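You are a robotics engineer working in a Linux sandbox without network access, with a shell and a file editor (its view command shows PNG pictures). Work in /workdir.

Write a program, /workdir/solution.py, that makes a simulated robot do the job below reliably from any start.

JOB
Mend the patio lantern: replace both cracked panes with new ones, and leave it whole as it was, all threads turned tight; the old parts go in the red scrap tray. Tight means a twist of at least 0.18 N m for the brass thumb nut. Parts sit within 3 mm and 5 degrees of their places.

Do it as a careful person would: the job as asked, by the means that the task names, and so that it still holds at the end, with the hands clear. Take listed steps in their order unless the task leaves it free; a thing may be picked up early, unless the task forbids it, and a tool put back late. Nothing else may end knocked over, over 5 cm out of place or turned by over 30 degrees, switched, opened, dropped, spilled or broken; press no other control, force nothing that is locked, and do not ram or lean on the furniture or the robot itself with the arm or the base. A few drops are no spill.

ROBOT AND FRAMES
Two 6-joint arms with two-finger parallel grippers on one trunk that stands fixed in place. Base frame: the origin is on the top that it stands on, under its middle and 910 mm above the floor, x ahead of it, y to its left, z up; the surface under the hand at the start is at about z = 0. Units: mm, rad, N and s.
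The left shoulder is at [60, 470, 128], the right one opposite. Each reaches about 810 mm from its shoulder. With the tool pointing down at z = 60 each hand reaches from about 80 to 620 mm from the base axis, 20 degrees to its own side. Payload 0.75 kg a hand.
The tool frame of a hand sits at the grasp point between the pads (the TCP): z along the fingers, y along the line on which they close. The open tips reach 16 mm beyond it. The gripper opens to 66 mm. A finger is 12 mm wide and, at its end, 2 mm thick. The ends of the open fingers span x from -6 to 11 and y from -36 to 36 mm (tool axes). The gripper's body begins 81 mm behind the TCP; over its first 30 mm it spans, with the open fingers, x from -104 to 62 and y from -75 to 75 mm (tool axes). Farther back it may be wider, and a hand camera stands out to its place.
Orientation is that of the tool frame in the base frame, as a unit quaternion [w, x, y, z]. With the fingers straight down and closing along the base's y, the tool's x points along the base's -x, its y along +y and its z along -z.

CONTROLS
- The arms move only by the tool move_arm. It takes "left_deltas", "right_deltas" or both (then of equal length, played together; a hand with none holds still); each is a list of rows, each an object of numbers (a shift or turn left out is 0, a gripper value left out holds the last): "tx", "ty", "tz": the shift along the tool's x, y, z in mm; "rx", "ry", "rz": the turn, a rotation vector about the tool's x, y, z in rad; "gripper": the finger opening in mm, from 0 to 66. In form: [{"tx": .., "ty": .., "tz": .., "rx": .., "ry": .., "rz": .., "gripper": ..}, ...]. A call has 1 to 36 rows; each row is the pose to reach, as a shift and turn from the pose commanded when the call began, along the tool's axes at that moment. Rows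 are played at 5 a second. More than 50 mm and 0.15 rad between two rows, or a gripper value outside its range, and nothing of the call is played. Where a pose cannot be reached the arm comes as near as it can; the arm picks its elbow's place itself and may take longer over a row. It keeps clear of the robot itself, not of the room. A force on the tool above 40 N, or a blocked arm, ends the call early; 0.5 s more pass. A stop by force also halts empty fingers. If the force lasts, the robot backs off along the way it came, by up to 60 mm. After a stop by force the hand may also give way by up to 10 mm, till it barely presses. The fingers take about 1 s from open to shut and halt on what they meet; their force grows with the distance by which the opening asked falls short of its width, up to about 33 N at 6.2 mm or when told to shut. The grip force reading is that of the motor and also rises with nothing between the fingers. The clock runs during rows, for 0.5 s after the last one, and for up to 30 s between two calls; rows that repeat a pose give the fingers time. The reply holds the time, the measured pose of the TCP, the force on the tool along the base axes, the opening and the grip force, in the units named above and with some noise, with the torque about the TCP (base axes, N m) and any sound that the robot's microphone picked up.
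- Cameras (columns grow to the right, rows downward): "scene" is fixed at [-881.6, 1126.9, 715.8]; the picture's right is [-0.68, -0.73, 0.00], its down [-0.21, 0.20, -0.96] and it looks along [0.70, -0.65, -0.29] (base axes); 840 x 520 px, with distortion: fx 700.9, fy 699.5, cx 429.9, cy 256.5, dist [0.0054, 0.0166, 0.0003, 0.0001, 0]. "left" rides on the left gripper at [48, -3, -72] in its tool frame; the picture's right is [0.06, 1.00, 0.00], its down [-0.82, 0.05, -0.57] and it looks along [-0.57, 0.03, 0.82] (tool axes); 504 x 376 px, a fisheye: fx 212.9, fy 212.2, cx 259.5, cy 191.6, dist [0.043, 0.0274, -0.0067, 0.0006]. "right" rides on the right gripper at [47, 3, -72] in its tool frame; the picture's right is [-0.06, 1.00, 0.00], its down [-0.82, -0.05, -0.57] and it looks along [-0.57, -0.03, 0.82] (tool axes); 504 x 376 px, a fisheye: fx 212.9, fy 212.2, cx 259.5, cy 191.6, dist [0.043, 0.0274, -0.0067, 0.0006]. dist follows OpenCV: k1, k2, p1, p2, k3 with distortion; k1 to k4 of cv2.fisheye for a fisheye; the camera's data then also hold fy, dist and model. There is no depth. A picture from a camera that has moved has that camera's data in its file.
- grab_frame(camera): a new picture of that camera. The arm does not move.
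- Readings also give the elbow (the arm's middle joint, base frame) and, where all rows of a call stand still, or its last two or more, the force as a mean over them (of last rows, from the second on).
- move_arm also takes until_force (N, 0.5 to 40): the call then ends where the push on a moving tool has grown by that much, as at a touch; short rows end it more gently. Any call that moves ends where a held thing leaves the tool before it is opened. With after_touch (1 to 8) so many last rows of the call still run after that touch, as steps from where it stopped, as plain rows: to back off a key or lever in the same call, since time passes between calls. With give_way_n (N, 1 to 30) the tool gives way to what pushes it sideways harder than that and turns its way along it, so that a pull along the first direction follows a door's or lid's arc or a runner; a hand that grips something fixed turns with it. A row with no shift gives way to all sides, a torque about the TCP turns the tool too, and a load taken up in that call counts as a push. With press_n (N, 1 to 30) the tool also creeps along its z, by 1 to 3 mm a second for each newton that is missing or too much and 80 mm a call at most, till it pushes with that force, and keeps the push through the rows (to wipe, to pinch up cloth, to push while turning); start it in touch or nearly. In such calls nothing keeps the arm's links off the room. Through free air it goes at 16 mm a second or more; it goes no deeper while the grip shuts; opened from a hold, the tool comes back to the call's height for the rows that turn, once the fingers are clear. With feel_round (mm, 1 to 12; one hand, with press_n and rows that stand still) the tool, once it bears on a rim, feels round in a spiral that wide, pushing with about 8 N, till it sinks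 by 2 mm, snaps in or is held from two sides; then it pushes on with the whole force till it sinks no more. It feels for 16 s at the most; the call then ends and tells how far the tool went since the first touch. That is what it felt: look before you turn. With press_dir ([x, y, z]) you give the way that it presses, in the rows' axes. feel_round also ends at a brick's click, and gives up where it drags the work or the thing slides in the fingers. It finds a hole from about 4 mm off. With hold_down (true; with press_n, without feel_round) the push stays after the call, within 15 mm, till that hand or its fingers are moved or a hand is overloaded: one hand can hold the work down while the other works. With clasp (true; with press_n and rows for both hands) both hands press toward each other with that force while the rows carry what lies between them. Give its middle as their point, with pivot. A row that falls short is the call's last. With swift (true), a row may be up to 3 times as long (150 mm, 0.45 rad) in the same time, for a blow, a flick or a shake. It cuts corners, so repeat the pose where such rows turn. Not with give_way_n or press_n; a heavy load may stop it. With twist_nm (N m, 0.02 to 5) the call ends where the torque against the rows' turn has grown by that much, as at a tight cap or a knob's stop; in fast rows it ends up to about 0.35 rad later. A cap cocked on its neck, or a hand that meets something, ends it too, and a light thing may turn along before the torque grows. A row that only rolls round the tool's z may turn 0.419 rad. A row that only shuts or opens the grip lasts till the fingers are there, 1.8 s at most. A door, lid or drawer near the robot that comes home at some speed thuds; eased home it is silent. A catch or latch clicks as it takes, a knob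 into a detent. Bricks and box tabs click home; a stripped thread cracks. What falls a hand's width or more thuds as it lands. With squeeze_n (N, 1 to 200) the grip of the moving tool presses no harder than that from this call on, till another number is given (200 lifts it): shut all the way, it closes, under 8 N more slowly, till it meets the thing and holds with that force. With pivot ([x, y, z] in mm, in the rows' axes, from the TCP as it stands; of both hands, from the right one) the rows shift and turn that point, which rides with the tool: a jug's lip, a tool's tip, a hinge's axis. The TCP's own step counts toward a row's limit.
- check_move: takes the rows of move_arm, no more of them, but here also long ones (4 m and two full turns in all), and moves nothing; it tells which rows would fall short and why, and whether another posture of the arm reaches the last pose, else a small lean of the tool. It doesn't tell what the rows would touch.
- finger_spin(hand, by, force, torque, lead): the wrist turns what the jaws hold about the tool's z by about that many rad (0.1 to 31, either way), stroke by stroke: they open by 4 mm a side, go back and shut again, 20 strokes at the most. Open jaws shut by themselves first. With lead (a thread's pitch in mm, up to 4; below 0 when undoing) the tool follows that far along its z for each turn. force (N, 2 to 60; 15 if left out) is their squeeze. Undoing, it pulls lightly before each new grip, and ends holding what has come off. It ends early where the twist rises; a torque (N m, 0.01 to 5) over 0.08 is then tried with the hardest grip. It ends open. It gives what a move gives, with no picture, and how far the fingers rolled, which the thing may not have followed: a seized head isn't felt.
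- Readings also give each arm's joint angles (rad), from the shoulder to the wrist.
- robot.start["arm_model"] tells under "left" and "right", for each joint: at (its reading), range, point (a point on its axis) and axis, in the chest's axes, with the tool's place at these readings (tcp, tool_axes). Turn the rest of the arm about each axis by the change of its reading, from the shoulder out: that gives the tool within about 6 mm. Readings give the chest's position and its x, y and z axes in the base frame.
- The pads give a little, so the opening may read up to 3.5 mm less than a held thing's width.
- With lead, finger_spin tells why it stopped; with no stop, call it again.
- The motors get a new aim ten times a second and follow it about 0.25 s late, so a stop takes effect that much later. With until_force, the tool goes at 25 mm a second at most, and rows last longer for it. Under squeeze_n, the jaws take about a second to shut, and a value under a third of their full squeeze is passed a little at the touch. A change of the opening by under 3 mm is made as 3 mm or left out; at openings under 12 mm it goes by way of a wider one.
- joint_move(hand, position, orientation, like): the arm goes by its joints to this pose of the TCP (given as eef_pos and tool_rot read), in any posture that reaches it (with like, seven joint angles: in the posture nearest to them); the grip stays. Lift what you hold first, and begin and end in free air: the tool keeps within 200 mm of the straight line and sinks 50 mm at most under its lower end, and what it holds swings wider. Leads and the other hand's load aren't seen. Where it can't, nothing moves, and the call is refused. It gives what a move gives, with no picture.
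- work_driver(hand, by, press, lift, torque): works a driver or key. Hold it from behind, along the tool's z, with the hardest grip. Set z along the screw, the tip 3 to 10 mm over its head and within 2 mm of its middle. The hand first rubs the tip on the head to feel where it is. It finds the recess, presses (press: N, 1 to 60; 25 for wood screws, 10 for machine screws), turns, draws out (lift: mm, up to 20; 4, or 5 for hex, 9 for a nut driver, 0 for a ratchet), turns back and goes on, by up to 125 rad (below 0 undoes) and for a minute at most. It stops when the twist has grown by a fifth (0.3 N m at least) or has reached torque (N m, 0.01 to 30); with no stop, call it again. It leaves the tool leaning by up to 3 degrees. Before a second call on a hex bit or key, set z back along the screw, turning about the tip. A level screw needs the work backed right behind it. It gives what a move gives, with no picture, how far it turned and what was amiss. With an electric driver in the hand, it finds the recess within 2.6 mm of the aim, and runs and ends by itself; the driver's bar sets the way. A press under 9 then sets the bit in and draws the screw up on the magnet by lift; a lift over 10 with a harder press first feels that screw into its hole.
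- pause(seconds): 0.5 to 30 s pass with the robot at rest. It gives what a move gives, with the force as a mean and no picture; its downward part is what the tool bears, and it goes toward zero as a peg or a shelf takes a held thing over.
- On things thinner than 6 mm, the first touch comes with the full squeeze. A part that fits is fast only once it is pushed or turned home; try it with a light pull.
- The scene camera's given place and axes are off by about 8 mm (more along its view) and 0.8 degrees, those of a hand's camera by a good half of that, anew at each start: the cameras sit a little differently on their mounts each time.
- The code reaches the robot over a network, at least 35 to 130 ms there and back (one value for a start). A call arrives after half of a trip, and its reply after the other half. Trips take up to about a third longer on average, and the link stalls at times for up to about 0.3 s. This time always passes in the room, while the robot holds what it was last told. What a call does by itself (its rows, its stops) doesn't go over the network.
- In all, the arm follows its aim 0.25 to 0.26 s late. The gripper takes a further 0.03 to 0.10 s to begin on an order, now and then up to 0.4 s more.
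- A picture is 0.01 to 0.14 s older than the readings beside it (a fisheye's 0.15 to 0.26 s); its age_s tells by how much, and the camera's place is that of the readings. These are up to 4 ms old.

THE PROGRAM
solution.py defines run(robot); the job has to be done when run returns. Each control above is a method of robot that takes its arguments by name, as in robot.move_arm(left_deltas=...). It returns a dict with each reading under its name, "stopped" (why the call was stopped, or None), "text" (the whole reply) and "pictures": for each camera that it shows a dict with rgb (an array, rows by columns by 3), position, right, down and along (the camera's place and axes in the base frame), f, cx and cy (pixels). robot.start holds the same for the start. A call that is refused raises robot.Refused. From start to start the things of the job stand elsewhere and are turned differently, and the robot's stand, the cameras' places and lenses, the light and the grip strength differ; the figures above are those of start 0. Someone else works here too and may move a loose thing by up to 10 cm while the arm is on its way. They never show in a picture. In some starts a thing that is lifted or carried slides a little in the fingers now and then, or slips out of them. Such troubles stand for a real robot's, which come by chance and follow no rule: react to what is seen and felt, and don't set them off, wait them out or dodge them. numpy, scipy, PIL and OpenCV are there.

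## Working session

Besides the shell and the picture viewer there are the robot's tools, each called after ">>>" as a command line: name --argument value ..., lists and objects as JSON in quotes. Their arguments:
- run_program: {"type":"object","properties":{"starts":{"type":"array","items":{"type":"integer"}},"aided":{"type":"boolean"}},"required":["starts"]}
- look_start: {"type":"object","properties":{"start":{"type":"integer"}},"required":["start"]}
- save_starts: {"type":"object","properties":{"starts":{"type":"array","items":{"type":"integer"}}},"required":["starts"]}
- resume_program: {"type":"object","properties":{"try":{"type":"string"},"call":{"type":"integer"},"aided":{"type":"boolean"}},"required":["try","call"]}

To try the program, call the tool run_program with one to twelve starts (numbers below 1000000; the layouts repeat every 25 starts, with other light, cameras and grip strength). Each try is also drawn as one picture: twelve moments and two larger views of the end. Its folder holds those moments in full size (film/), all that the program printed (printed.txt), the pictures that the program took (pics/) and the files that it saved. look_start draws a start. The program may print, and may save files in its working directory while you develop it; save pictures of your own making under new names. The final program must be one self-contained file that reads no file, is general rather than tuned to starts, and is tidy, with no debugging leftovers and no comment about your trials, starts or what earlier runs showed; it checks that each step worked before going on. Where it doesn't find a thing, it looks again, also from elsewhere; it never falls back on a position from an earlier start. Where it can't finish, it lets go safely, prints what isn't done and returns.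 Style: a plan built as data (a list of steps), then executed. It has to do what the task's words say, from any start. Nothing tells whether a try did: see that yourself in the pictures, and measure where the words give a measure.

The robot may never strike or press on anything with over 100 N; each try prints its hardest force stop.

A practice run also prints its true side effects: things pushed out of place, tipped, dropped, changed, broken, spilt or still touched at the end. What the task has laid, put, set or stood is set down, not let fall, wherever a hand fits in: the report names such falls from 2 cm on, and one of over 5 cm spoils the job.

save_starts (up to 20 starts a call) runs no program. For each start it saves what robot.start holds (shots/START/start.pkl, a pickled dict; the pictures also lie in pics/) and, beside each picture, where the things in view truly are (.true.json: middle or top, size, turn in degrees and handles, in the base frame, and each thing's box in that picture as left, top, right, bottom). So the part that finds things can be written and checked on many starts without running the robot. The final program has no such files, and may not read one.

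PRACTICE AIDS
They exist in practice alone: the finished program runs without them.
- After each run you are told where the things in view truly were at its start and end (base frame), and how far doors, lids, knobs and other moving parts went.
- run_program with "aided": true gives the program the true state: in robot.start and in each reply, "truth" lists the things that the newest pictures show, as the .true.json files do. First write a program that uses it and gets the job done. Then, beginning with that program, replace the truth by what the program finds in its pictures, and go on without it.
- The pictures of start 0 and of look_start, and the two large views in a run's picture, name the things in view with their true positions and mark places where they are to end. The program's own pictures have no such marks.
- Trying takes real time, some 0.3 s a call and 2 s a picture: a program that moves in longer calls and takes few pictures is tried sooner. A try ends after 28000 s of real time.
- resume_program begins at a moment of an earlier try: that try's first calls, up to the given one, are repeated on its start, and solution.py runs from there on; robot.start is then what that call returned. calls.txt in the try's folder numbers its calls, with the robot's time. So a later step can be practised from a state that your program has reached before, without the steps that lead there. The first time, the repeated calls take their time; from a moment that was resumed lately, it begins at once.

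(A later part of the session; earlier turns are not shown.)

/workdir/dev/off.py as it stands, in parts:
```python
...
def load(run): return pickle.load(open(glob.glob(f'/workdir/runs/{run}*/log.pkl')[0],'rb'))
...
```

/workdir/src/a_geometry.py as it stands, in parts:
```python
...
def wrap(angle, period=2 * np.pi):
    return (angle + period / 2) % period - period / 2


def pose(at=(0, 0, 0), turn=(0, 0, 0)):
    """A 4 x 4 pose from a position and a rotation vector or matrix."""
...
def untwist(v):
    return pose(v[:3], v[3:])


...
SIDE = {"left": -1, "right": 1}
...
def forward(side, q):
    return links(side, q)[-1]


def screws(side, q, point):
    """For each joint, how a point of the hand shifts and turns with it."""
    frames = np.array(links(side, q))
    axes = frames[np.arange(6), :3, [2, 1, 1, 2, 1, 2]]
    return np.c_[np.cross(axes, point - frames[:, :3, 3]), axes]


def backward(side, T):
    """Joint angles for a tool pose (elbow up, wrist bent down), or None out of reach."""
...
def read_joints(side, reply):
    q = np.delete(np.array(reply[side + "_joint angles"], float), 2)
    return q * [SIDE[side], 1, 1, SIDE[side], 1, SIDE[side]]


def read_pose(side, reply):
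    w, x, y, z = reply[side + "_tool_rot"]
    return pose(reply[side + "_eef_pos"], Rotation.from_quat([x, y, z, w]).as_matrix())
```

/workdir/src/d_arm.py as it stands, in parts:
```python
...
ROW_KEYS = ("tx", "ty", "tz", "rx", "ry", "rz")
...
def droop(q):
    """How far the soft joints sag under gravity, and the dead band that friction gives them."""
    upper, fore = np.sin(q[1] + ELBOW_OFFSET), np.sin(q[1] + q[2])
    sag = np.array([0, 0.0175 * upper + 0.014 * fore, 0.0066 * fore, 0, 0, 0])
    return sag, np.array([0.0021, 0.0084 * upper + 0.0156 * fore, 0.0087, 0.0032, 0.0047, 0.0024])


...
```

```bash
cd /workdir; grep -v "descend\|resisting" runs/025_start1/out.txt | cut -c1-190 | sed -n 1,110p
```

```text
=== STEP 0 call 0 t 0: survey the table
[20 t24] fit_mount left [ 0.18  4.99 -6.55  0.08  0.23 -0.  ] 
[20 t24] fit_mount right [ 5.45  3.25  2.86 -0.04 -0.12 -0.02] 
[20 t24] recognise left lantern (177.2,-10.7,0.1 yaw 86.4 tilt 1.2) q 1.00 n 61 <patio lantern [159.0, -4.0, 85.0] 84.0 0> 
[20 t24] recognise right lantern (154.8,-12.3,-7.9 yaw 87.7 tilt 2.5) q 1.00 n 93 <patio lantern [159.0, -4.0, 85.0] 84.0 0> 
[20 t24] recognise left block NONE<pane block [201.0, -208.0, 17.0] 88.0 0> 
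[20 t24] recognise left block NONE<pane block [201.0, -208.0, 17.0] 88.0 0> 
[20 t24] recognise left block NONE<pane block [201.0, -208.0, 17.0] 88.0 0> 
[20 t24] recognise right block (199.4,-208.7,0.3 yaw 89.5 tilt 0.6) q 1.00 n 63 <pane block [201.0, -208.0, 17.0] 88.0 0> 
[20 t24] recognise left tray (228.2,238.3,-4.3 yaw 100.4 tilt 0.7) q 0.94 n 132 <red scrap tray [235.0, 238.0, 15.0] 100.0 0> 
[20 t24] recognise right tray NONE<red scrap tray [235.0, 238.0, 15.0] 100.0 0> 
[20 t24] recognise right tray NONE<red scrap tray [235.0, 238.0, 15.0] 100.0 0> 
[20 t24] recognise right tray (230.7,243.0,-2.5 yaw 99.6 tilt 1.3) q 0.89 n 41 <red scrap tray [235.0, 238.0, 15.0] 100.0 0> 
[24 t38] recognise right lantern (163.1,1.9,1.9 yaw 83.7 tilt 1.5) q 0.94 n 208 <patio lantern [159.0, -4.0, 85.0] 84.0 0> 
[28 t47] recognise right lantern (153.7,-2.0,0.1 yaw 84.5 tilt 0.3) q 0.95 n 217 <patio lantern [159.0, -4.0, 85.0] 84.0 0> 
[32 t56] recognise right lantern (155.3,-2.2,-0.1 yaw 84.5 tilt 0.1) q 0.92 n 207 <patio lantern [159.0, -4.0, 85.0] 84.0 0> 
[36 t64] recognise right lantern (154.1,-2.3,0.1 yaw 84.6 tilt 0.1) q 0.97 n 219 <patio lantern [159.0, -4.0, 85.0] 84.0 0> 
[39 t69] recognise right lantern (154.0,-2.3,0.7 yaw 84.5 tilt 0.0) q 0.92 n 214 <patio lantern [159.0, -4.0, 85.0] 84.0 0> 
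[43 t76] recognise right lantern (154.5,-2.0,0.1 yaw 84.3 tilt 0.1) q 0.93 n 204 <patio lantern [159.0, -4.0, 85.0] 84.0 0> 
[46 t82] recognise right block (196.6,-206.7,1.1 yaw 88.5 tilt 0.4) q 1.00 n 78 <pane block [201.0, -208.0, 17.0] 88.0 0> 
[46 t82] fit_mount right [ 5.37  3.23  2.94 -0.06 -0.07 -0.02] 
[50 t97] recognise left lantern (149.5,3.7,4.8 yaw 83.1 tilt 1.2) q 0.86 n 205 <patio lantern [159.0, -4.0, 85.0] 84.0 0> 
[54 t106] recognise left lantern (157.2,-5.9,2.6 yaw 84.0 tilt 0.6) q 0.92 n 188 <patio lantern [159.0, -4.0, 85.0] 84.0 0> 
[58 t116] recognise left lantern (157.6,-2.3,0.2 yaw 84.2 tilt 0.1) q 0.91 n 215 <patio lantern [159.0, -4.0, 85.0] 84.0 0> 
[63 t127] recognise left lantern (156.5,-2.6,0.9 yaw 84.3 tilt 0.1) q 0.96 n 225 <patio lantern [159.0, -4.0, 85.0] 84.0 0> 
[67 t135] recognise left lantern (156.5,-2.7,0.3 yaw 84.3 tilt 0.1) q 0.89 n 197 <patio lantern [159.0, -4.0, 85.0] 84.0 0> 
[70 t143] recognise left lantern (157.2,-3.9,0.1 yaw 84.4 tilt 0.4) q 0.93 n 193 <patio lantern [159.0, -4.0, 85.0] 84.0 0> 
[73 t150] recognise left tray (232.4,238.8,-2.1 yaw 99.9 tilt 0.2) q 0.94 n 166 <red scrap tray [235.0, 238.0, 15.0] 100.0 0> 
[73 t150] fit_mount left [ 0.11  5.02 -6.46  0.11  0.26  0.  ] 
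misfit [0.82 1.2  0.74 4.27 2.58 1.21 0.49 1.09 0.55 0.79 0.69 0.75 0.62 1.32 0.88 0.93 0.72 1.37 2.14] [array([ 0.31, -0.09,  0.08, -0.47,  1.04,  2.  ]), array([-0.93, -0.29,  0.24,  2.12,
=== STEP 1 call 73 t 150: find the cracked panes
[73 t150] crack_marks 1:1369/0.22 
[73 t150] crack_marks 3:1435/0.07 
[73 t150] crack_marks 0:2590/0.41 
[73 t150] crack_marks 3:339/0.23 
[73 t150] crack_marks 0:2781/0.37 
[73 t150] crack_marks 3:378/0.23 
[73 t150] crack_marks 0:3488/0.57 
[73 t150] crack_marks 0:3741/0.54 
[73 t150] crack_marks 1:3193/0.37 
[73 t150] crack_marks 0:2905/0.47 
[73 t150] crack_marks 0:3361/0.38 
[73 t150] crack_marks 1:3047/0.36 
cracked {0, 1}
=== STEP 2 call 73 t 150: walk the lantern within reach
[74 t169] plan_walk [8, 12, 7, 14] 
[74 t169] plan_walk [8, 12, 7, 14] 
[77 t178] recognise left lantern (158.1,-4.6,1.5 yaw 84.4 tilt 0.2) q 0.93 n 208 <patio lantern [159.0, -4.0, 85.0] 84.0 0> 
[81 t186] approach left lantern at (157.6,-4.3,193.5 yaw -140.6 tilt 18.0) err [-0.14  0.72 -0.66 -0.2   0.11 -0.11] q [-1.25  0.35  1.24 -0.28  1.42  1.19] 
[91 t204] recognise left lantern (166.9,-20.7,1.7 yaw 72.2 tilt 0.2) q 0.94 n 205 <patio lantern [168.0, -20.0, 85.0] 72.0 0> 
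[91 t204] pivot [-68.  68.   0.] -12 -> (166.1,-20.4,1.7 yaw 72.2 tilt 0.0) 
[91 t204] plan_walk [12, 7, 14] 
[94 t207] recognise left lantern (166.4,-20.4,1.5 yaw 72.1 tilt 0.2) q 0.92 n 213 <patio lantern [168.0, -20.0, 85.0] 72.0 0> 
[96 t213] approach left lantern at (165.7,-20.1,193.5 yaw -137.9 tilt 10.0) err [-0.58  0.32  0.33 -0.19 -0.09  0.17] q [-1.3   0.46  1.05 -0.15  1.53  1.07] 
[109 t235] recognise left lantern (219.2,-16.0,1.6 yaw 35.3 tilt 0.1) q 0.94 n 212 <patio lantern [222.0, -16.0, 85.0] 35.0 0> 
[109 t235] pivot [-68. -68.   0.] -36 -> (219.4,-15.7,1.6 yaw 35.3 tilt 0.0) 
[109 t235] plan_walk [13, 19, 12] 
[114 t251] recognise right lantern (220.4,-14.0,0.9 yaw 34.9 tilt 0.4) q 0.97 n 232 <patio lantern [222.0, -16.0, 85.0] 35.0 0> 
[115 t254] approach right lantern at (219.2,-14.7,192.9 yaw 64.9 tilt 0.0) err [-0.07 -0.4  -0.64  0.03 -0.09  0.09] q [ 1.25  0.45  1.06 -0.04  1.62  0.04] 
[127 t276] recognise right lantern (252.0,-32.8,0.8 yaw 10.9 tilt 0.2) q 0.94 n 229 <patio lantern [254.0, -33.0, 85.0] 11.0 0> 
[127 t276] pivot [-68. -68.   0.] -24 -> (251.4,-32.7,0.8 yaw 10.9 tilt 0.0) 
[127 t276] plan_walk [19, 12] 
[130 t279] recognise right lantern (252.3,-32.4,1.2 yaw 10.9 tilt 0.3) q 0.97 n 235 <patio lantern [254.0, -33.0, 85.0] 11.0 0> 
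[133 t286] approach right lantern at (251.3,-32.3,193.2 yaw 55.9 tilt 0.0) err [ 0.16  0.21 -0.76 -0.03  0.01  0.03] q [ 1.18  0.43  1.08 -0.04  1.61  0.13] 
[145 t307] recognise right lantern (280.6,-11.3,0.8 yaw -13.4 tilt 0.3) q 0.99 n 216 <patio lantern [282.0, -11.0, 85.0] -13.0 0> 
[145 t307] pivot [ 68. -68.   0.] -24 -> (279.7,-10.6,0.8 yaw -13.4 tilt 0.0) 
[145 t307] plan_walk [12] 
[148 t311] recognise right lantern (280.4,-10.4,0.9 yaw -13.4 tilt 0.2) q 0.98 n 229 <patio lantern [282.0, -11.0, 85.0] -13.0 0> 
[149 t315] approach right lantern at (279.7,-10.2,192.9 yaw 46.6 tilt 0.0) err [ 0.11 -0.3  -0.74 -0.22 -0.14  0.09] q [ 1.14  0.58  0.84 -0.03  1.7   0.25] 
[162 t338] recognise right lantern (286.5,-66.8,0.9 yaw -51.4 tilt 0.3) q 0.96 n 229 <patio lantern [289.0, -67.0, 85.0] -51.0 0> 
[162 t338] pivot [-68. -68.   0.] -36 -> (285.8,-65.9,0.9 yaw -51.4 tilt 0.0) 
[162 t338] plan_walk [] 
=== STEP 3 call 162 t 338: take off the first nut
[166 t347] recognise right lantern (285.2,-66.9,1.3 yaw -51.4 tilt 0.3) q 0.93 n 232 <patio lantern [289.0, -67.0, 85.0] -51.0 0> 
[167 t350] approach right lantern at (359.4,-74.3,176.6 yaw -107.5 tilt 0.0) err [-0.02 -0.07  0.16  0.   -0.03  0.11] q [ 0.94  0.51  1.02 -0.04  1.6   2.74] 
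[193 t411] comes_free False 
[199 t424] comes_free True 
[200 t425] seize right first nut F [1.1 2.1 0.5] o 23.3 
[205 t437] measure_load first nut in hand [ 0.63 -0.07 19.84 -0.11  0.63 -0.01] 
[209 t443] touch_down 1.6 at (359.7,-280.3,1.6 yaw 59.6 tilt 0.2) 
[214 t450] recognise right first nut (359.1,-281.1,3.6 yaw 59.6 tilt 0.0) q 1.00 n 40 <brass thumb nut [215.0, -59.0, 165.0] -52.0 0> <brass thumb nut [362.0, -281.0, 9.0] -144.0 0> 
=== STEP 4 call 214 t 450: take off the second nut
[222 t470] recognise right lantern (286.1,-67.6,1.3 yaw -51.8 tilt 0.4) q 0.99 n 191 <patio lantern [289.0, -67.0, 85.0] -52.0 0> 
[223 t473] approach right lantern at (212.1,-57.7,176.7 yaw -90.9 tilt 0.0) err [ 0.03 -0.02  0.23  0.17 -0.38  0.04] q [ 1.23  0.29  1.36 -0.04  1.49  2.75] 
[247 t533] comes_free False 
[253 t545] comes_free True 
[254 t546] seize right second nut F [-2.2 -4.9 -3. ] o 23.1 
[263 t568] measure_load second nut in hand [-0.96 -0.19 19.51  0.3   0.47  0.  ] 
[267 t574] touch_down 2.3 at (410.3,-239.9,2.3 yaw 59.8 tilt 0.2) 
[272 t582] recognise right second nut (408.7,-241.0,3.8 yaw 59.8 tilt 0.0) q 1.00 n 41 <brass thumb nut [412.0, -241.0, 9.0] 170.0 0> <brass thumb nut [362.0, -281.0, 9.0] -144.0 0> 
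=== STEP 5 call 272 t 582: take off the roof
[277 t591] recognise right lantern (286.5,-66.4,1.1 yaw -51.4 tilt 0.4) q 1.00 n 197 <patio lantern [288.0, -68.0, 85.0] -51.0 0> 
[278 t594] approach right lantern at (285.5,-66.8,197.1 yaw 83.6 tilt 0.0) err [ 0.36 -0.48 -0.97 -0.02 -0.04  0.23] q [ 1.08  0.37  1.17 -0.04  1.59 -0.45] 
[279 t596] seize right roof F [ 0.6  0.4 -1.4] o 33.2 
[285 t609] measure_load roof in hand [  0.32  -0.18  43.81   0.01  -0.35 134.93] 
[289 t614] touch_down 2.2 at (321.1,-429.8,2.2 yaw -120.5 tilt 0.3) 
[294 t622] recognise right roof (319.5,-430.2,1.9 yaw -120.4 tilt 0.4) q 1.00 n 193 <lantern roof [323.0, -430.0, 36.0] -120.0 0> 
=== STEP 6 call 294 t 622: take off the frame
[297 t627] recognise right lantern (286.2,-66.9,1.3 yaw -141.5 tilt 0.1) q 0.77 n 322 <patio lantern [288.0, -68.0, 85.0] -51.0 0> (1.8s)
[300 t649] approach right lantern at (244.8,-100.1,159.8 yaw -51.5 tilt 0.0) err [ 0.3  -0.21 -0.49  0.12  0.    0.21] q [ 1.12  0.21  1.53 -0.04  1.39  1.95] (2.0s)
[301 t651] seize right frame F [ 0.   1.6 -0.2] o 21.4 
[309 t673] measure_load frame in hand [-0.45 53.1  16.17 -0.49 -0.08 89.74] 
[314 t679] touch_down 1.7 at (269.4,-630.6,1.8 yaw 180.0 tilt 0.1) 
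[319 t687] recognise right frame (268.5,-630.1,2.4 yaw 179.9 tilt 0.3) q 0.99 n 272 <lantern frame [273.0, -630.0, 5.0] -90.0 0> 
=== STEP 7 call 319 t 687: scrap the first cracked pane
[322 t692] recognise left tray (232.7,238.4,-2.7 yaw 99.7 tilt 0.1) q 0.96 n 152 <red scrap tray [235.0, 238.0, 15.0] 100.0 0> 
[330 t713] recognise right lantern (286.0,-67.3,1.6 yaw 128.6 tilt 0.3) q 0.85 n 176 <patio lantern [288.0, -68.0, 85.0] -51.0 0> (1.1s)
[334 t722] recognise right lantern (285.5,-66.9,1.5 yaw 128.6 tilt 0.2) q 0.88 n 185 <patio lantern [288.0, -68.0, 85.0] -51.0 0> 
[338 t730] approach right lantern at (331.3,-44.8,128.7 yaw 128.6 tilt 0.0) err [ 0.25  0.34 -0.16 -0.21  0.06  0.09] q [ 1.02  0.55  1.11 -0.04  1.47 -1.3 ] (1.7s)
[339 t732] seize right pane F [-1.9 -3.9  0.5] o 1.9 
```

```bash
cd /workdir && sed -n '/=== STEP 9 /,$p' runs/025_start1/out.txt | cut -c1-170 | head -60; echo; echo START4; sed -n '/=== STEP 9 /,$p' runs/025_start4/out.txt | cut -c1-170 | head -110
```

```text
=== STEP 9 call 388 t 877: fit the first new pane
[391 t883] recognise right block (197.8,-206.9,0.8 yaw 88.4 tilt 0.2) q 1.00 n 80 <pane block [201.0, -208.0, 17.0] 88.0 0> 
[392 t886] approach right block at (172.5,-217.5,107.8 yaw 88.4 tilt 0.0) err [-0.71 -0.21  0.17 -0.07  0.24 -0.21] q [ 1.17 -0.17  2.18 -0.04  1.12 -0.45] 
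[393 t888] seize right pane F [-0.9  0.3  0. ] o 1.9 
[402 t911] measure_pane 0.0 [ 0.75 -1.09  0.12 -0.01 -0.33  0.13] 
[407 t924] recognise right lantern (285.2,-66.7,1.3 yaw 128.6 tilt 0.1) q 0.90 n 151 <patio lantern [288.0, -68.0, 85.0] -51.0 0> 
[417 t939] descend z 247.2 lag -1.9 xy [ 0.53 -0.65] F [ 6.3 10.9  5.2] o 1.9 
[418 t940] descend z 241.5 lag -2.0 xy [ 0.26 -0.22] F [ 6.8 11.4  4.7] o 1.9 
[419 t942] descend z 241.0 lag -2.2 xy [0.18 0.26] F [ 5.5 10.4  4.5] o 1.9 
[420 t943] descend z 236.5 lag -1.1 xy [-0.17 -0.11] F [ 6.5 10.5  6. ] o 1.9 
[421 t944] descend z 233.2 lag -1.0 xy [-0.31 -0.33] F [ 7.2 10.2  4.1] o 1.9 
[422 t946] descend z 224.5 lag -1.8 xy [ 0.65 -0.98] F [-4.3 -7.8 -3.9] o 1.9 
[423 t947] descend z 210.5 lag -1.6 xy [ 0.06 -0.64] F [ 7.  10.7  3.2] o 1.9 
[424 t949] descend z 175.5 lag -0.3 xy [ 0.46 -0.91] F [ 6.5 10.5  3.4] o 1.9 
[425 t951] descend z 140.5 lag -2.3 xy [ 1.18 -1.02] F [5.2 6.  4. ] o 1.9 
[427 t953] descend z 135.5 lag -0.8 xy [ 0.98 -1.12] F [3.2 3.6 2. ] o 1.9 
[428 t954] descend z 132.5 lag -0.5 xy [ 0.89 -1.02] F [3.2 4.  2.7] o 1.9 
[429 t955] descend z 129.5 lag -1.4 xy [ 1.   -1.02] F [3.3 5.6 2.9] o 1.9 
[430 t956] descend z 126.5 lag 1.2 xy [ 1.   -1.02] F [ 4.5  5.3 13.3] o 1.9 
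[431 t957] descend z 123.5 lag 4.2 xy [ 1.   -1.03] F [ 2.4  1.7 10.1] o 1.9 
[431 t957] touch_down -0.8 at (325.9,-35.6,28.5 yaw -51.4 tilt 0.7) 
=== STEP 10 call 434 t 964: fit the second new pane
[438 t970] recognise right block (198.4,-206.5,1.1 yaw 88.4 tilt 0.1) q 1.00 n 107 <pane block [201.0, -208.0, 17.0] 89.0 0> 
[442 t978] approach right block at (223.1,-218.7,108.0 yaw 88.4 tilt 0.0) err [0.33 0.18 0.13 0.03 0.15 0.11] q [ 1.01 -0.1   2.1  -0.04  1.13 -0.6 ] 
[443 t979] seize right pane F [1.6 0.5 0.7] o 1.9 
[449 t996] measure_pane 0.0 [-0.52  0.23 -0.04 -0.11 -0.07 -0.02] 
[456 t1014] recognise right lantern (286.5,-67.5,2.2 yaw 128.6 tilt 0.5) q 0.82 n 120 <patio lantern [288.0, -68.0, 85.0] -51.0 0> 
[466 t1029] descend z 247.5 lag 1.2 xy [0.64 0.49] F [3.3 8.5 3.9] o 1.9 
[467 t1030] descend z 241.8 lag 0.5 xy [0.51 0.09] F [2.8 7.8 3. ] o 1.9 
[468 t1031] descend z 241.3 lag 0.3 xy [1.06 0.44] F [3.5 8.7 3.5] o 1.9 
[469 t1032] descend z 236.8 lag 2.7 xy [ 0.63 -0.26] F [3.1 8.1 2.8] o 1.9 
[470 t1036] jiggle 13 -> [217.77 -56.84 137.51] F [4.7 7.6 3.7] o 1.9 
[471 t1041] jiggle 22 -> [217.84 -57.   137.6 ] F [1.9 5.1 0.5] o 1.9 
[472 t1048] jiggle 31 -> [217.88 -57.38 139.01] F [0.6 2.7 0.5] o 1.9 
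[480 t1069] descend z 112.0 lag -0.1 xy [ 0.17 -0.84] F [1.7 0.2 2.8] o 1.9 
[481 t1070] descend z 109.0 lag -0.2 xy [ 0.79 -0.45] F [0.5 1.1 2.1] o 1.9 
[482 t1072] descend z 106.0 lag -0.9 xy [-0.01 -0.86] F [2.2 0.7 2. ] o 1.9 
[483 t1073] descend z 103.0 lag -0.2 xy [ 0.3  -0.87] F [1.  1.7 1.8] o 1.9 
[484 t1074] descend z 100.0 lag 0.2 xy [-0.19 -0.88] F [3.5 2.6 8. ] o 1.9 
[485 t1075] descend z 97.0 lag 3.1 xy [ 0.01 -0.78] F [ 0.7  1.7 10.3] o 1.9 
[485 t1075] touch_down 1.1 at (440.3,-150.5,1.0 yaw 89.7 tilt 0.3) 
[491 t1082] seize right pane F [2.4 3.1 1.2] o 1.9 
[495 t1089] measure_pane 0.0 [ 0.18  0.39  0.43  0.02  0.01 -0.02] 
[502 t1107] recognise right lantern (286.4,-67.4,1.5 yaw 128.6 tilt 0.4) q 0.83 n 122 <patio lantern [288.0, -68.0, 85.0] -51.0 0> 
[507 t1115] descend z 247.4 lag 1.7 xy [0.39 0.01] F [4.5 9.4 4. ] o 1.9 
[508 t1116] descend z 241.7 lag 0.9 xy [0.67 0.41] F [4.  9.5 4.9] o 1.9 
[509 t1118] descend z 241.2 lag 1.7 xy [2.02 1.06] F [4.6 9.2 3.4] o 1.9 
[510 t1119] descend z 236.7 lag 5.9 xy [ 1.78 -0.04] F [3.9 9.2 5.6] o 1.9 
[511 t1120] descend z 239.1 lag 3.0 xy [2.39 0.26] F [-2.  -5.4 -1.5] o 1.9 
[512 t1123] jiggle 13 -> [220.26 -56.4  140.9 ] F [ 0.2 -0.1  2.1] o 1.9 
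[513 t1129] jiggle 22 -> [220.09 -56.23 140.65] F [0.7 3.  2.5] o 1.9 
[514 t1136] jiggle 31 -> [218.64 -55.76 138.32] F [-0.2 -0.9  0. ] o 1.9 
[515 t1137] descend z 233.4 lag 1.2 xy [-0.26  0.15] F [2.9 8.6 3.5] o 1.9 
[516 t1139] descend z 224.7 lag 0.4 xy [-0.41 -0.85] F [-3.3 -8.1 -4.2] o 1.9 
[517 t1140] descend z 210.7 lag 1.8 xy [-0.43 -0.44] F [3.6 8.4 2.7] o 1.9 
[518 t1142] descend z 175.7 lag 1.7 xy [-0.67 -0.51] F [1.4 4.5 5.3] o 1.9 
[519 t1144] descend z 140.7 lag 4.0 xy [-1.8  -0.42] F [-2.  -2.4  4.6] o 1.9 
[521 t1146] descend z 135.7 lag 4.2 xy [-1.68 -0.33] F [-1.8 -1.4  4.7] o 1.9 
Traceback (most recent call last):
  File "solution.py", line 1913, in run

START4
=== STEP 9 call 350 t 767: fit the first new pane
[353 t772] recognise right block (214.0,-247.2,0.5 yaw 89.2 tilt 0.3) q 1.00 n 57 <pane block [213.0, -245.0, 17.0] 90.0 0> 
[355 t776] approach right block at (188.8,-258.1,107.5 yaw 89.2 tilt 0.0) err [ 0.56  0.33  0.85 -0.32  0.   -0.01] q [ 1.01 -0.27  2.28  0.03  1.15 -0.57] 
[356 t778] seize right pane F [-1.2  1.3 -0.9] o 1.8 
[364 t797] measure_pane 0.0 [-0.48 -0.53 -0.87  0.48 -0.01  0.01] 
[371 t814] recognise right lantern (351.2,-143.8,1.3 yaw 114.8 tilt 0.2) q 0.89 n 133 <patio lantern [350.0, -143.0, 85.0] 115.0 0> 
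[381 t828] descend z 246.1 lag 2.7 xy [-0.25  0.38] F [6.3 6.8 4.2] o 1.8 
[389 t847] descend z 111.1 lag 1.7 xy [1.13 0.81] F [1.1 2.  2.1] o 1.8 
[390 t848] descend z 108.1 lag 1.6 xy [1.32 0.82] F [1.  1.5 2.6] o 1.8 
[391 t849] descend z 105.1 lag 1.0 xy [1.32 1.12] F [0.8 1.7 1.6] o 1.8 
[392 t850] descend z 102.1 lag -0.1 xy [0.82 0.33] F [1.2 2.5 3.1] o 1.8 
[393 t851] descend z 99.1 lag 0.8 xy [0.92 0.44] F [1.6 2.  2.3] o 1.8 
[394 t852] descend z 96.1 lag 1.9 xy [0.81 0.34] F [0.5 2.  5.3] o 1.8 
[395 t853] descend z 93.1 lag 4.7 xy [0.81 0.75] F [ 0.1 -1.4  7.2] o 1.8 
[395 t853] touch_down -0.3 at (300.8,-9.0,-0.3 yaw -150.0 tilt 0.2) 
[407 t869] seize right pane F [-0.5 -0.3  0.2] o 1.8 
[411 t875] measure_pane 0.0 [ 0.85 -1.71  0.1   0.28  0.48  0.  ] 
[418 t892] recognise right lantern (351.5,-143.1,1.1 yaw 114.8 tilt 0.1) q 0.89 n 136 <patio lantern [350.0, -143.0, 85.0] 115.0 0> 
[427 t905] descend z 247.0 lag -1.9 xy [0.01 0.56] F [7.1 6.5 4.2] o 1.8 
[428 t906] descend z 241.3 lag -0.4 xy [0.23 0.04] F [7.9 6.9 5.1] o 1.8 
[429 t907] descend z 240.8 lag -0.8 xy [0.4  0.44] F [7.3 6.5 3.9] o 1.8 
[430 t908] descend z 236.3 lag -1.6 xy [0.02 0.01] F [8.4 5.6 4.2] o 1.8 
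[431 t910] descend z 233.0 lag -0.4 xy [-0.04 -0.58] F [7.1 6.8 2.9] o 1.8 
[432 t912] descend z 224.3 lag -3.4 xy [1.71 0.62] F [-6.4 -6.2 -3.6] o 1.8 
[433 t913] descend z 210.3 lag -1.5 xy [0.85 0.19] F [7.2 6.2 2.6] o 1.8 
[434 t915] descend z 175.3 lag -2.1 xy [1.32 0.09] F [5.3 4.1 1.7] o 1.8 
[435 t916] descend z 140.3 lag -2.4 xy [ 0.94 -0.76] F [2.8 1.8 1.6] o 1.8 
[437 t918] descend z 135.3 lag -2.0 xy [ 0.93 -1.04] F [3.6 2.  3.1] o 1.8 
[438 t919] descend z 132.3 lag -1.9 xy [ 1.14 -1.23] F [1.5 0.7 0.4] o 1.8 
[439 t920] descend z 129.3 lag -0.7 xy [ 1.34 -0.82] F [ 3.7  4.  12.8] o 1.8 
[440 t921] descend z 126.3 lag 2.2 xy [ 1.23 -0.81] F [ 3.8  3.2 15.3] o 1.8 
[441 t922] descend z 123.3 lag 5.2 xy [ 1.83 -0.4 ] F [ 3.3  1.  17.7] o 1.8 
[441 t922] touch_down 0.2 at (399.6,-122.0,29.4 yaw -65.2 tilt 0.8) 
=== STEP 10 call 444 t 928: fit the second new pane
[448 t935] recognise right block (214.2,-246.8,0.8 yaw 89.3 tilt 0.3) q 1.00 n 88 <pane block [213.0, -245.0, 17.0] 90.0 0> 
[451 t940] approach right block at (239.1,-258.4,107.8 yaw 89.3 tilt 0.0) err [-0.34 -0.5   0.35  0.08 -0.26 -0.23] q [ 0.86 -0.18  2.18  0.03  1.14 -0.73] 
[452 t942] seize right pane F [ 2.4  0.3 -0.2] o 1.9 
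[458 t957] measure_pane 0.0 [ 0.24  0.7  -0.35 -0.08  0.26  0.06] 
[461 t960] recognise right lantern (351.7,-144.9,0.9 yaw 114.6 tilt 0.5) q 0.82 n 134 <patio lantern [350.0, -143.0, 85.0] 115.0 0> 
[471 t975] descend z 245.9 lag 2.1 xy [0.72 0.24] F [3.9 5.9 3.1] o 1.8 
[472 t976] descend z 240.2 lag 3.1 xy [ 0.35 -0.47] F [4.5 6.5 2. ] o 1.8 
[473 t980] jiggle 13 -> [ 288.02 -117.04  143.31] F [ 1.8  0.8 -1. ] o 1.8 
[474 t985] jiggle 22 -> [ 288.14 -117.63  144.54] F [3.9 5.3 2.9] o 1.8 
[475 t992] jiggle 31 -> [ 288.26 -118.8   143.34] F [-1.1 -1.5 -3.4] o 1.8 
[479 t998] descend z 111.6 lag -3.2 xy [-0.08 -0.55] F [-2.9 -7.  -2. ] o 1.8 
[480 t999] descend z 108.6 lag -0.3 xy [ 0.21 -0.04] F [0.5 0.6 1.7] o 1.8 
[481 t1000] descend z 105.6 lag 1.7 xy [0.2  0.87] F [0.7 1.  1.3] o 1.8 
[482 t1001] descend z 102.6 lag 1.1 xy [0.4  0.68] F [-0.1  0.9  1.5] o 1.8 
[483 t1002] descend z 99.6 lag 1.2 xy [0.59 0.79] F [1.2 1.1 2.1] o 1.8 
[484 t1003] descend z 96.6 lag 1.6 xy [0.29 1.  ] F [-0.2  1.7  5.7] o 1.8 
[485 t1004] descend z 93.6 lag 4.4 xy [-0.32  1.2 ] F [ 2.   4.1 13.6] o 1.8 
[485 t1004] touch_down -0.6 at (299.8,-8.5,-0.6 yaw -150.1 tilt 0.2) 
[491 t1012] seize right pane F [ 0.5 -0.3 -0.2] o 1.8 
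[495 t1018] measure_pane 0.0 [-0.99 -0.4   0.27  0.08 -0.16 -0.07] 
[498 t1022] recognise right lantern (352.0,-144.9,0.9 yaw 114.6 tilt 0.6) q 0.82 n 132 <patio lantern [350.0, -143.0, 85.0] 115.0 0> 
[508 t1036] descend z 246.4 lag 1.6 xy [-0.13 -2.31] F [4.8 6.7 1.9] o 1.8 
[509 t1037] descend z 240.7 lag 1.6 xy [ 0.18 -1.71] F [4.8 5.8 3.1] o 1.8 
[510 t1038] descend z 240.2 lag 2.2 xy [ 0.22 -1.99] F [6.5 6.3 3.1] o 1.8 
[511 t1040] descend z 235.7 lag 4.7 xy [ 0.22 -1.59] F [5.5 5.6 3. ] o 1.8 
[512 t1040] descend z 236.9 lag 5.5 xy [-0.18 -1.19] F [-3.2 -4.5 -4.3] o 1.8 
[513 t1044] jiggle 13 -> [ 287.79 -117.48  141.98] F [-0.8 -2.7 -2.7] o 1.8 
[514 t1049] jiggle 22 -> [ 287.44 -117.54  141.32] F [-0.4 -2.  -0.8] o 1.8 
[515 t1056] jiggle 31 -> [ 287.24 -117.24  141.73] F [-0.4 -2.1 -1.5] o 1.8 
[519 t1063] descend z 112.3 lag -0.0 xy [-0.87 -0.82] F [1.  2.  2.1] o 1.8 
[520 t1064] descend z 109.3 lag 0.5 xy [-0.58 -0.11] F [0.1 1.9 2.3] o 1.8 
[521 t1064] descend z 106.3 lag 1.2 xy [-0.48  0.2 ] F [1.1 1.1 1.4] o 1.8 
[522 t1066] descend z 103.3 lag -0.9 xy [-0.98 -0.89] F [-0.4  1.3  2. ] o 1.8 
[523 t1066] descend z 100.3 lag -1.0 xy [-0.58 -0.98] F [1.7 2.2 5. ] o 1.8 
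[524 t1068] descend z 97.3 lag 1.8 xy [-0.99 -0.08] F [ 1.1  3.8 13. ] o 1.8 
[525 t1068] descend z 94.3 lag 4.8 xy [-1.1   0.42] F [ 0.1  2.3 15.4] o 1.9 
[525 t1068] touch_down -0.2 at (298.9,-9.0,-0.2 yaw -150.1 tilt 0.4) 
[531 t1077] seize right pane F [3.  5.  2.8] o 1.8 
[535 t1083] measure_pane 0.0 [0.08 0.11 0.8  0.11 0.2  0.03] 
[538 t1086] recognise right lantern (352.1,-144.9,1.2 yaw 114.5 tilt 0.6) q 0.81 n 132 <patio lantern [350.0, -143.0, 85.0] 115.0 0> 
[545 t1097] descend z 247.2 lag 1.6 xy [0.63 0.35] F [4.4 5.8 2.4] o 1.8 
[546 t1098] descend z 241.5 lag 1.2 xy [0.25 0.45] F [5.  5.9 2. ] o 1.8 
[547 t1099] descend z 241.0 lag 1.3 xy [1.28 0.57] F [5.  6.7 2.3] o 1.8 
[548 t1101] descend z 236.5 lag 2.7 xy [1.19 0.27] F [6.  7.1 2.7] o 1.8 
[549 t1104] jiggle 13 -> [ 288.53 -117.55  136.68] F [ 2.5  2.8 -0.3] o 1.8 
[550 t1109] jiggle 22 -> [ 288.02 -117.77  137.52] F [ 2.   3.1 -0.7] o 1.8 
[551 t1116] jiggle 31 -> [ 287.46 -117.4   138.78] F [2.4 3.1 1. ] o 1.8 
[555 t1123] descend z 112.8 lag -1.7 xy [ 0.84 -0.19] F [0.2 2.  1.9] o 1.8 
[556 t1124] descend z 109.8 lag -1.5 xy [0.74 0.12] F [0.9 1.8 2.4] o 1.8 
[557 t1125] descend z 106.8 lag -2.1 xy [-0.57  0.02] F [1.  1.8 1.8] o 1.8 
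[558 t1126] descend z 103.8 lag -0.9 xy [-0.18  0.93] F [0.6 1.5 1.8] o 1.8 
[559 t1127] descend z 100.8 lag -0.8 xy [-0.38  0.44] F [ 2.1  4.1 10.4] o 1.8 
[560 t1128] descend z 97.8 lag 1.9 xy [0.11 0.95] F [ 2.5  5.5 13.6] o 1.9 
[561 t1129] descend z 94.8 lag 4.9 xy [0.21 0.84] F [ 1.5  1.4 12.9] o 1.8 
[561 t1129] touch_down -0.1 at (300.4,-8.3,-0.0 yaw -149.9 tilt 0.5) 
[569 t1139] seize right pane F [-0.7 -1.  -0.3] o 1.8 
[573 t1146] measure_pane 0.0 [ 0.61 -0.1   0.9   0.02  0.06  0.01] 
[576 t1149] recognise right lantern (351.5,-145.2,0.9 yaw 114.6 tilt 0.6) q 0.82 n 132 <patio lantern [350.0, -143.0, 85.0] 115.0 0> 
[586 t1164] descend z 247.1 lag 1.4 xy [0.33 0.69] F [3.1 5.3 3.6] o 1.8 
[587 t1165] descend z 241.4 lag 1.7 xy [0.34 0.99] F [4.5 5.7 2.9] o 1.8 
[588 t1166] descend z 240.9 lag 1.8 xy [1.47 1.12] F [6.6 6.5 3. ] o 1.8 
[589 t1167] descend z 236.4 lag 3.8 xy [1.49 0.01] F [6.7 6.5 4.5] o 1.8 
[590 t1171] jiggle 13 -> [ 289.46 -117.59  136.81] F [6.1 6.6 2.7] o 1.8 
[591 t1176] jiggle 22 -> [ 289.43 -118.09  137.68] F [ 3.1  3.  -0.6] o 1.8 
[592 t1183] jiggle 31 -> [ 289.13 -118.49  138.08] F [3.3 3.9 1.6] o 1.8 
Traceback (most recent call last):
  File "solution.py", line 1913, in run
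    try: main(LOG)
         ~~~~^^^^^
  File "solution.py", line 1916, in main
    def main(robot): steps(robot)
                     ~~~~~^^^^^^^
  File "solution.py", line 1905, in steps
    step.action(w,*step.arguments)
    ~~~~~~~~~~~^^^^^^^^^^^^^^^^^^^
  File "solution.py", line 1811, in fit_pane
```

```bash
cd /workdir && cat > dev/rec.py <<'EOF'
exec(open('/workdir/dev/off.py').read())
def records(path):
    C=pickle.load(open(path,'rb')); cmd={}; prev={}; out=[]
    for i,(n,k,r) in enumerate(C):
        if 'left_eef_pos' not in r: continue
        moved=None
        if n=='joint_move':
            w,x,y,z=k['orientation']; cmd[k['hand']]=pose(k['position'],Rotation.from_quat([x,y,z,w]).as_matrix()); moved=k['hand']; rows=[cmd[moved]]
        if n=='move_arm':
            for s in SIDE:
                if s+'_deltas' in k and cmd.get(s) is not None:
                    rows=[cmd[s]@untwist(np.array([d.get(a,0) for a in ROW_KEYS])) for d in k[s+'_deltas']]
                    cmd[s]=rows[-1]; moved=s
                    if r['stopped'] or 'out of reach' in r['text']: cmd[s]=None; moved=None
        for s in SIDE:
            q=backward(s,read_pose(s,r)); c=read_joints(s,r)
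            q=c if q is None else c+wrap(q-c)
            if s==moved and s in prev:
                qc=[backward(s,T) for T in rows]
                if all(a is not None for a in qc):
                    qc=np.array([q+wrap(a-q) for a in qc])
                    W=np.r_[r[s+'_contact_force'],r[s+'_torque']]
                    S=screws(s,q,forward(s,q)[:3,3]); S[:,:3]/=1000
                    out.append(dict(i=i,n=n,s=s,q=q,qc=qc,q0=prev[s],W=W,tau=S@W,S=S,o=r[s+'_opening'],t=r['t']))
            prev[s]=q
    return out
EOF
cat > dev/t30.py <<'EOF'
exec(open('/workdir/dev/rec.py').read())
R=records('/workdir/runs/025_start4/log.pkl')
for r in R:
    if 372<=r['i']<=395 or 418<=r['i']<=441:
        e=r['q']-r['qc'][-1]; sag,fr=droop(r['q'])
        print(r['i'],len(r['qc']),'dq',np.round((r['q']-r['q0'])[:5]*1000).astype(int),'e-sag',np.round((e-sag)[:5]*1000,1),'fr',np.round(fr[1]*1000,1),'tau',r['tau'][:5],'F',r['W'][:3])
EOF
python3 dev/t30.py
```

```text
372 5 dq [  3  13   8  -1 -12] e-sag [-1.1  9.6 -9.7  1.   4.6] fr 20.2 tau [ 0.01 -0.23 -0.79  0.04 -0.63] F [2.6 2.5 1.6]
373 4 dq [  1  -9  21  -7 -11] e-sag [ 0.3  2.7  8.9 -5.2 -6.1] fr 20.2 tau [-0.73 -0.67 -2.1  -0.21 -1.65] F [7.5 5.2 4. ]
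374 4 dq [-1 -2  2  9 -2] e-sag [ -0.3   0.7  16.3   3.4 -10.9] fr 20.2 tau [-0.16 -0.43 -1.48  0.01 -1.16] F [5.  4.3 2.9]
375 4 dq [  0   2 -17  -8  13] e-sag [-0.3  3.   5.  -2.2 -1.6] fr 20.2 tau [-0.15  1.13  1.47 -0.12  0.74] F [-2.9 -3.3 -3.8]
376 4 dq [0 0 1 4 0] e-sag [-0.2  3.4  5.1  1.8 -0.8] fr 20.2 tau [0.23 1.49 1.14 0.03 0.21] F [-1.3 -0.6 -3.6]
377 4 dq [  1  -3  15  -5 -10] e-sag [ 0.4  0.5 20.  -3.3 -9.6] fr 20.2 tau [ 0.08  1.35  1.6  -0.03  0.7 ] F [-3.3 -2.9 -4.3]
378 4 dq [  0  -1 -25   7  10] e-sag [ 0.6 -0.1  0.8  3.  -1.2] fr 20.1 tau [-0.27 -0.56 -1.02 -0.1  -0.61] F [3.2 2.3 2.6]
379 4 dq [ 2  5  5 -5 -1] e-sag [ 2.3  4.6  0.5 -1.  -0.9] fr 20.2 tau [ 0.27  0.51 -0.22  0.07 -0.51] F [ 1.7  2.4 -0.2]
380 4 dq [-1 -2  4  2 -2] e-sag [ 1.6  3.3  1.9  1.  -2. ] fr 20.2 tau [ 0.19 -0.9  -2.03  0.18 -1.46] F [5.5 5.9 4.3]
381 4 dq [ -1 -12  34  -1 -28] e-sag [ 1.  19.5 -7.7  1.1  1.3] fr 20.2 tau [ 0.23 -0.75 -2.23  0.12 -1.72] F [6.3 6.8 4.2]
382 6 dq [ 32  41 -92 -56  71] e-sag [ 1.6  3.3 -6.7 -4.8  3.4] fr 20.2 tau [-0.07  1.36  1.7  -0.05  0.88] F [-3.5 -3.8 -4.5]
383 6 dq [   1    7 -186   -1  114] e-sag [  0.8   6.7 -15.4  -0.9   8.2] fr 19.2 tau [-0.04 -0.53 -0.85  0.04 -0.64] F [2.7 2.6 2.8]
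384 11 dq [  -3 -654  660  -24   40] e-sag [-2.3  0.7 -2.2  1.9  0.8] fr 14.2 tau [-0.07  0.14  0.18 -0.05  0.09] F [ 0.2 -0.4 -0.4]
385 23 dq [321   2   9  -2  -5] e-sag [-0.4  3.   6.5  0.2 -4.5] fr 14.3 tau [ 0.1   0.15 -0.26  0.1  -0.18] F [0.3 1.4 1. ]
386 13 dq [  -2  717 -375   39 -342] e-sag [ -2.5   7.2 -18.5   2.4  11.3] fr 21.3 tau [-0.27 -0.79 -1.41 -0.02 -0.89] F [2.8 4.3 2.4]
387 6 dq [   2  -16  182   -2 -168] e-sag [-0.4 -1.8  2.5  0.6 -1.9] fr 21.3 tau [0.2  1.72 2.27 0.01 1.06] F [-3.1 -5.1 -3.8]
388 4 dq [ -1  16  60   0 -71] e-sag [ -2.1 -15.3 -11.9   1.9   6.3] fr 21.3 tau [-0.12 -1.21 -1.23  0.02 -0.33] F [1.4 2.3 2.7]
389 2 dq [ 0  2  3  0 -5] e-sag [ -1.4 -12.1 -16.9   1.   10.3] fr 21.3 tau [ 0.03 -0.95 -1.01  0.02 -0.3 ] F [1.1 2.  2.1]
390 2 dq [  0   0  11   0 -13] e-sag [ -1.7 -15.1 -13.3   1.    5.9] fr 21.3 tau [-0.11 -1.23 -1.07 -0.01 -0.23] F [1.  1.5 2.6]
391 2 dq [ 0  4  5  1 -8] e-sag [ -2.  -13.6 -15.4   2.4   6.9] fr 21.3 tau [ 0.02 -0.68 -0.75  0.01 -0.19] F [0.8 1.7 1.6]
392 2 dq [  0   1  12   0 -10] e-sag [ -1.9 -14.8 -10.2   2.6   5.4] fr 21.3 tau [ 0.06 -1.53 -1.48  0.01 -0.43] F [1.2 2.5 3.1]
393 2 dq [ 0  1  6 -1 -8] e-sag [ -1.4 -15.9 -11.4   1.1   6.3] fr 21.3 tau [-0.27 -1.09 -1.15 -0.06 -0.34] F [1.6 2.  2.3]
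394 2 dq [ 0  1  5  0 -6] e-sag [ -1.3 -17.1 -12.9   1.2   9.1] fr 21.2 tau [ 0.22 -2.72 -2.03  0.03 -0.36] F [0.5 2.  5.3]
395 2 dq [ 0 -1  2  0 -4] e-sag [ -0.9 -19.9 -17.6   1.1  13.7] fr 21.2 tau [-0.4  -3.6  -1.8  -0.27  0.27] F [ 0.1 -1.4  7.2]
419 6 dq [  3  -6  43  -2 -33] e-sag [ 0.3  2.4 -2.9 -2.5 -1.9] fr 20.2 tau [-0.27  1.12  0.71 -0.14 -0.02] F [ 0.2 -0.8 -2.7]
420 4 dq [ -1   2 -15   4  17] e-sag [ -0.3   4.3 -17.8   0.9  12.4] fr 20.1 tau [-0.1  -0.39 -1.44 -0.01 -1.16] F [4.8 4.5 2.9]
421 4 dq [  0  -1  12   0 -12] e-sag [ -0.5   3.6 -10.4   0.7   3. ] fr 20.2 tau [-0.03 -0.5  -1.2   0.08 -0.87] F [3.5 3.3 2.5]
422 4 dq [-1 -1  3 -1  2] e-sag [-1.   2.6 -7.1 -0.4  3.2] fr 20.2 tau [-0.21 -0.13 -0.78 -0.06 -0.68] F [3.  2.3 1.4]
423 4 dq [ 0  1 -1 -1 -2] e-sag [-0.5  3.4 -7.5 -1.9  0.7] fr 20.2 tau [-0.05  0.84  0.2  -0.02 -0.33] F [ 1.2  1.  -1.4]
424 4 dq [ 1 -2 -3 -2  6] e-sag [  0.3   1.8 -10.3  -4.4   5.2] fr 20.1 tau [-0.22  0.47  0.53 -0.12  0.19] F [-0.7 -1.4 -1.6]
425 4 dq [ 0  2 -4  4  3] e-sag [  0.3   3.6 -14.4  -1.6   8.5] fr 20.1 tau [-0.05  1.13  1.77 -0.14  1.05] F [-4.1 -4.2 -4.2]
426 4 dq [ 0  0  6  0 -6] e-sag [ 0.2  3.1 -9.5 -1.8  3.8] fr 20.2 tau [-0.01  1.6   2.27 -0.07  1.28] F [-4.9 -4.9 -5.4]
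427 4 dq [ -1  -8  38   1 -29] e-sag [ -0.4  23.5 -14.7   0.7   5.3] fr 20.2 tau [-0.16 -0.7  -2.27  0.03 -1.75] F [7.1 6.5 4.2]
428 4 dq [ -1  -8  27   0 -21] e-sag [ -1.8  22.7 -18.4   1.    8.1] fr 20.2 tau [-0.23 -1.19 -2.83 -0.02 -2.04] F [7.9 6.9 5.1]
429 2 dq [-4 -2  6  0 -4] e-sag [  0.8  24.3 -19.6   0.3   7.9] fr 20.2 tau [-0.23 -0.74 -2.43  0.01 -1.93] F [7.3 6.5 3.9]
430 3 dq [  0 -10  34   0 -26] e-sag [-1.6 19.1 -8.3  1.  -0. ] fr 20.2 tau [-0.85 -0.91 -2.63 -0.23 -1.97] F [8.4 5.6 4.2]
431 2 dq [  0  -6  16  -2 -13] e-sag [-2.6 16.1 -7.5 -0.6 -0.2] fr 20.2 tau [ 0.02 -0.4  -2.32  0.1  -2.01] F [7.1 6.8 2.9]
432 8 dq [ 31  31 -12 -49   4] e-sag [ -5.4 -11.1  -6.2   4.3   1.1] fr 20.5 tau [ 0.04  0.76  2.25 -0.    1.62] F [-6.4 -6.2 -3.6]
433 3 dq [  1 -12  61   0 -49] e-sag [ -2.6  27.1 -21.2   1.    9.2] fr 20.5 tau [-0.33 -0.35 -2.2  -0.12 -1.76] F [7.2 6.2 2.6]
434 6 dq [  -1   -5  127    1 -119] e-sag [ -3.9  17.7 -24.9   2.1  12. ] fr 20.6 tau [-0.39 -0.35 -1.68 -0.17 -1.16] F [5.3 4.1 1.7]
435 6 dq [   1    3  113   -3 -119] e-sag [ -3.3 -15.3 -15.8  -1.3   4.9] fr 20.5 tau [-0.34 -0.67 -1.18 -0.09 -0.59] F [2.8 1.8 1.6]
436 1 dq [ 0 -1  8  1 -9] e-sag [ -5.6  23.8 -11.3  -0.8   0.3] fr 20.5 tau [-0.25  0.91 -2.62 -0.09 -2.58] F [ 9.8  8.8 -1.6]
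437 2 dq [  0  -2  12  -1 -15] e-sag [ -3.5 -17.3  -8.3  -1.6  -3.4] fr 20.4 tau [-0.53 -1.36 -1.78 -0.18 -0.69] F [3.6 2.  3.1]
438 2 dq [ 0  3  5  0 -6] e-sag [ -3.9 -16.8 -11.1  -2.   -0.2] fr 20.4 tau [-0.29 -0.3  -0.61 -0.12 -0.42] F [1.5 0.7 0.4]
439 2 dq [ 1  4  0 -2 -2] e-sag [ -2.6 -15.8 -18.4  -4.5   6.5] fr 20.5 tau [ 0.1  -5.89 -4.87 -0.17 -0.83] F [ 3.7  4.  12.8]
440 2 dq [  0  -5   8   0 -10] e-sag [ -2.3 -23.1 -17.7  -4.9   6. ] fr 20.4 tau [-0.16 -6.97 -5.4  -0.29 -0.64] F [ 3.8  3.2 15.3]
441 2 dq [ 0 -1  1 -1 -5] e-sag [ -2.1 -26.  -24.1  -5.9  10.3] fr 20.4 tau [-0.72 -8.1  -5.64 -0.37 -0.25] F [ 3.3  1.  17.7]
```

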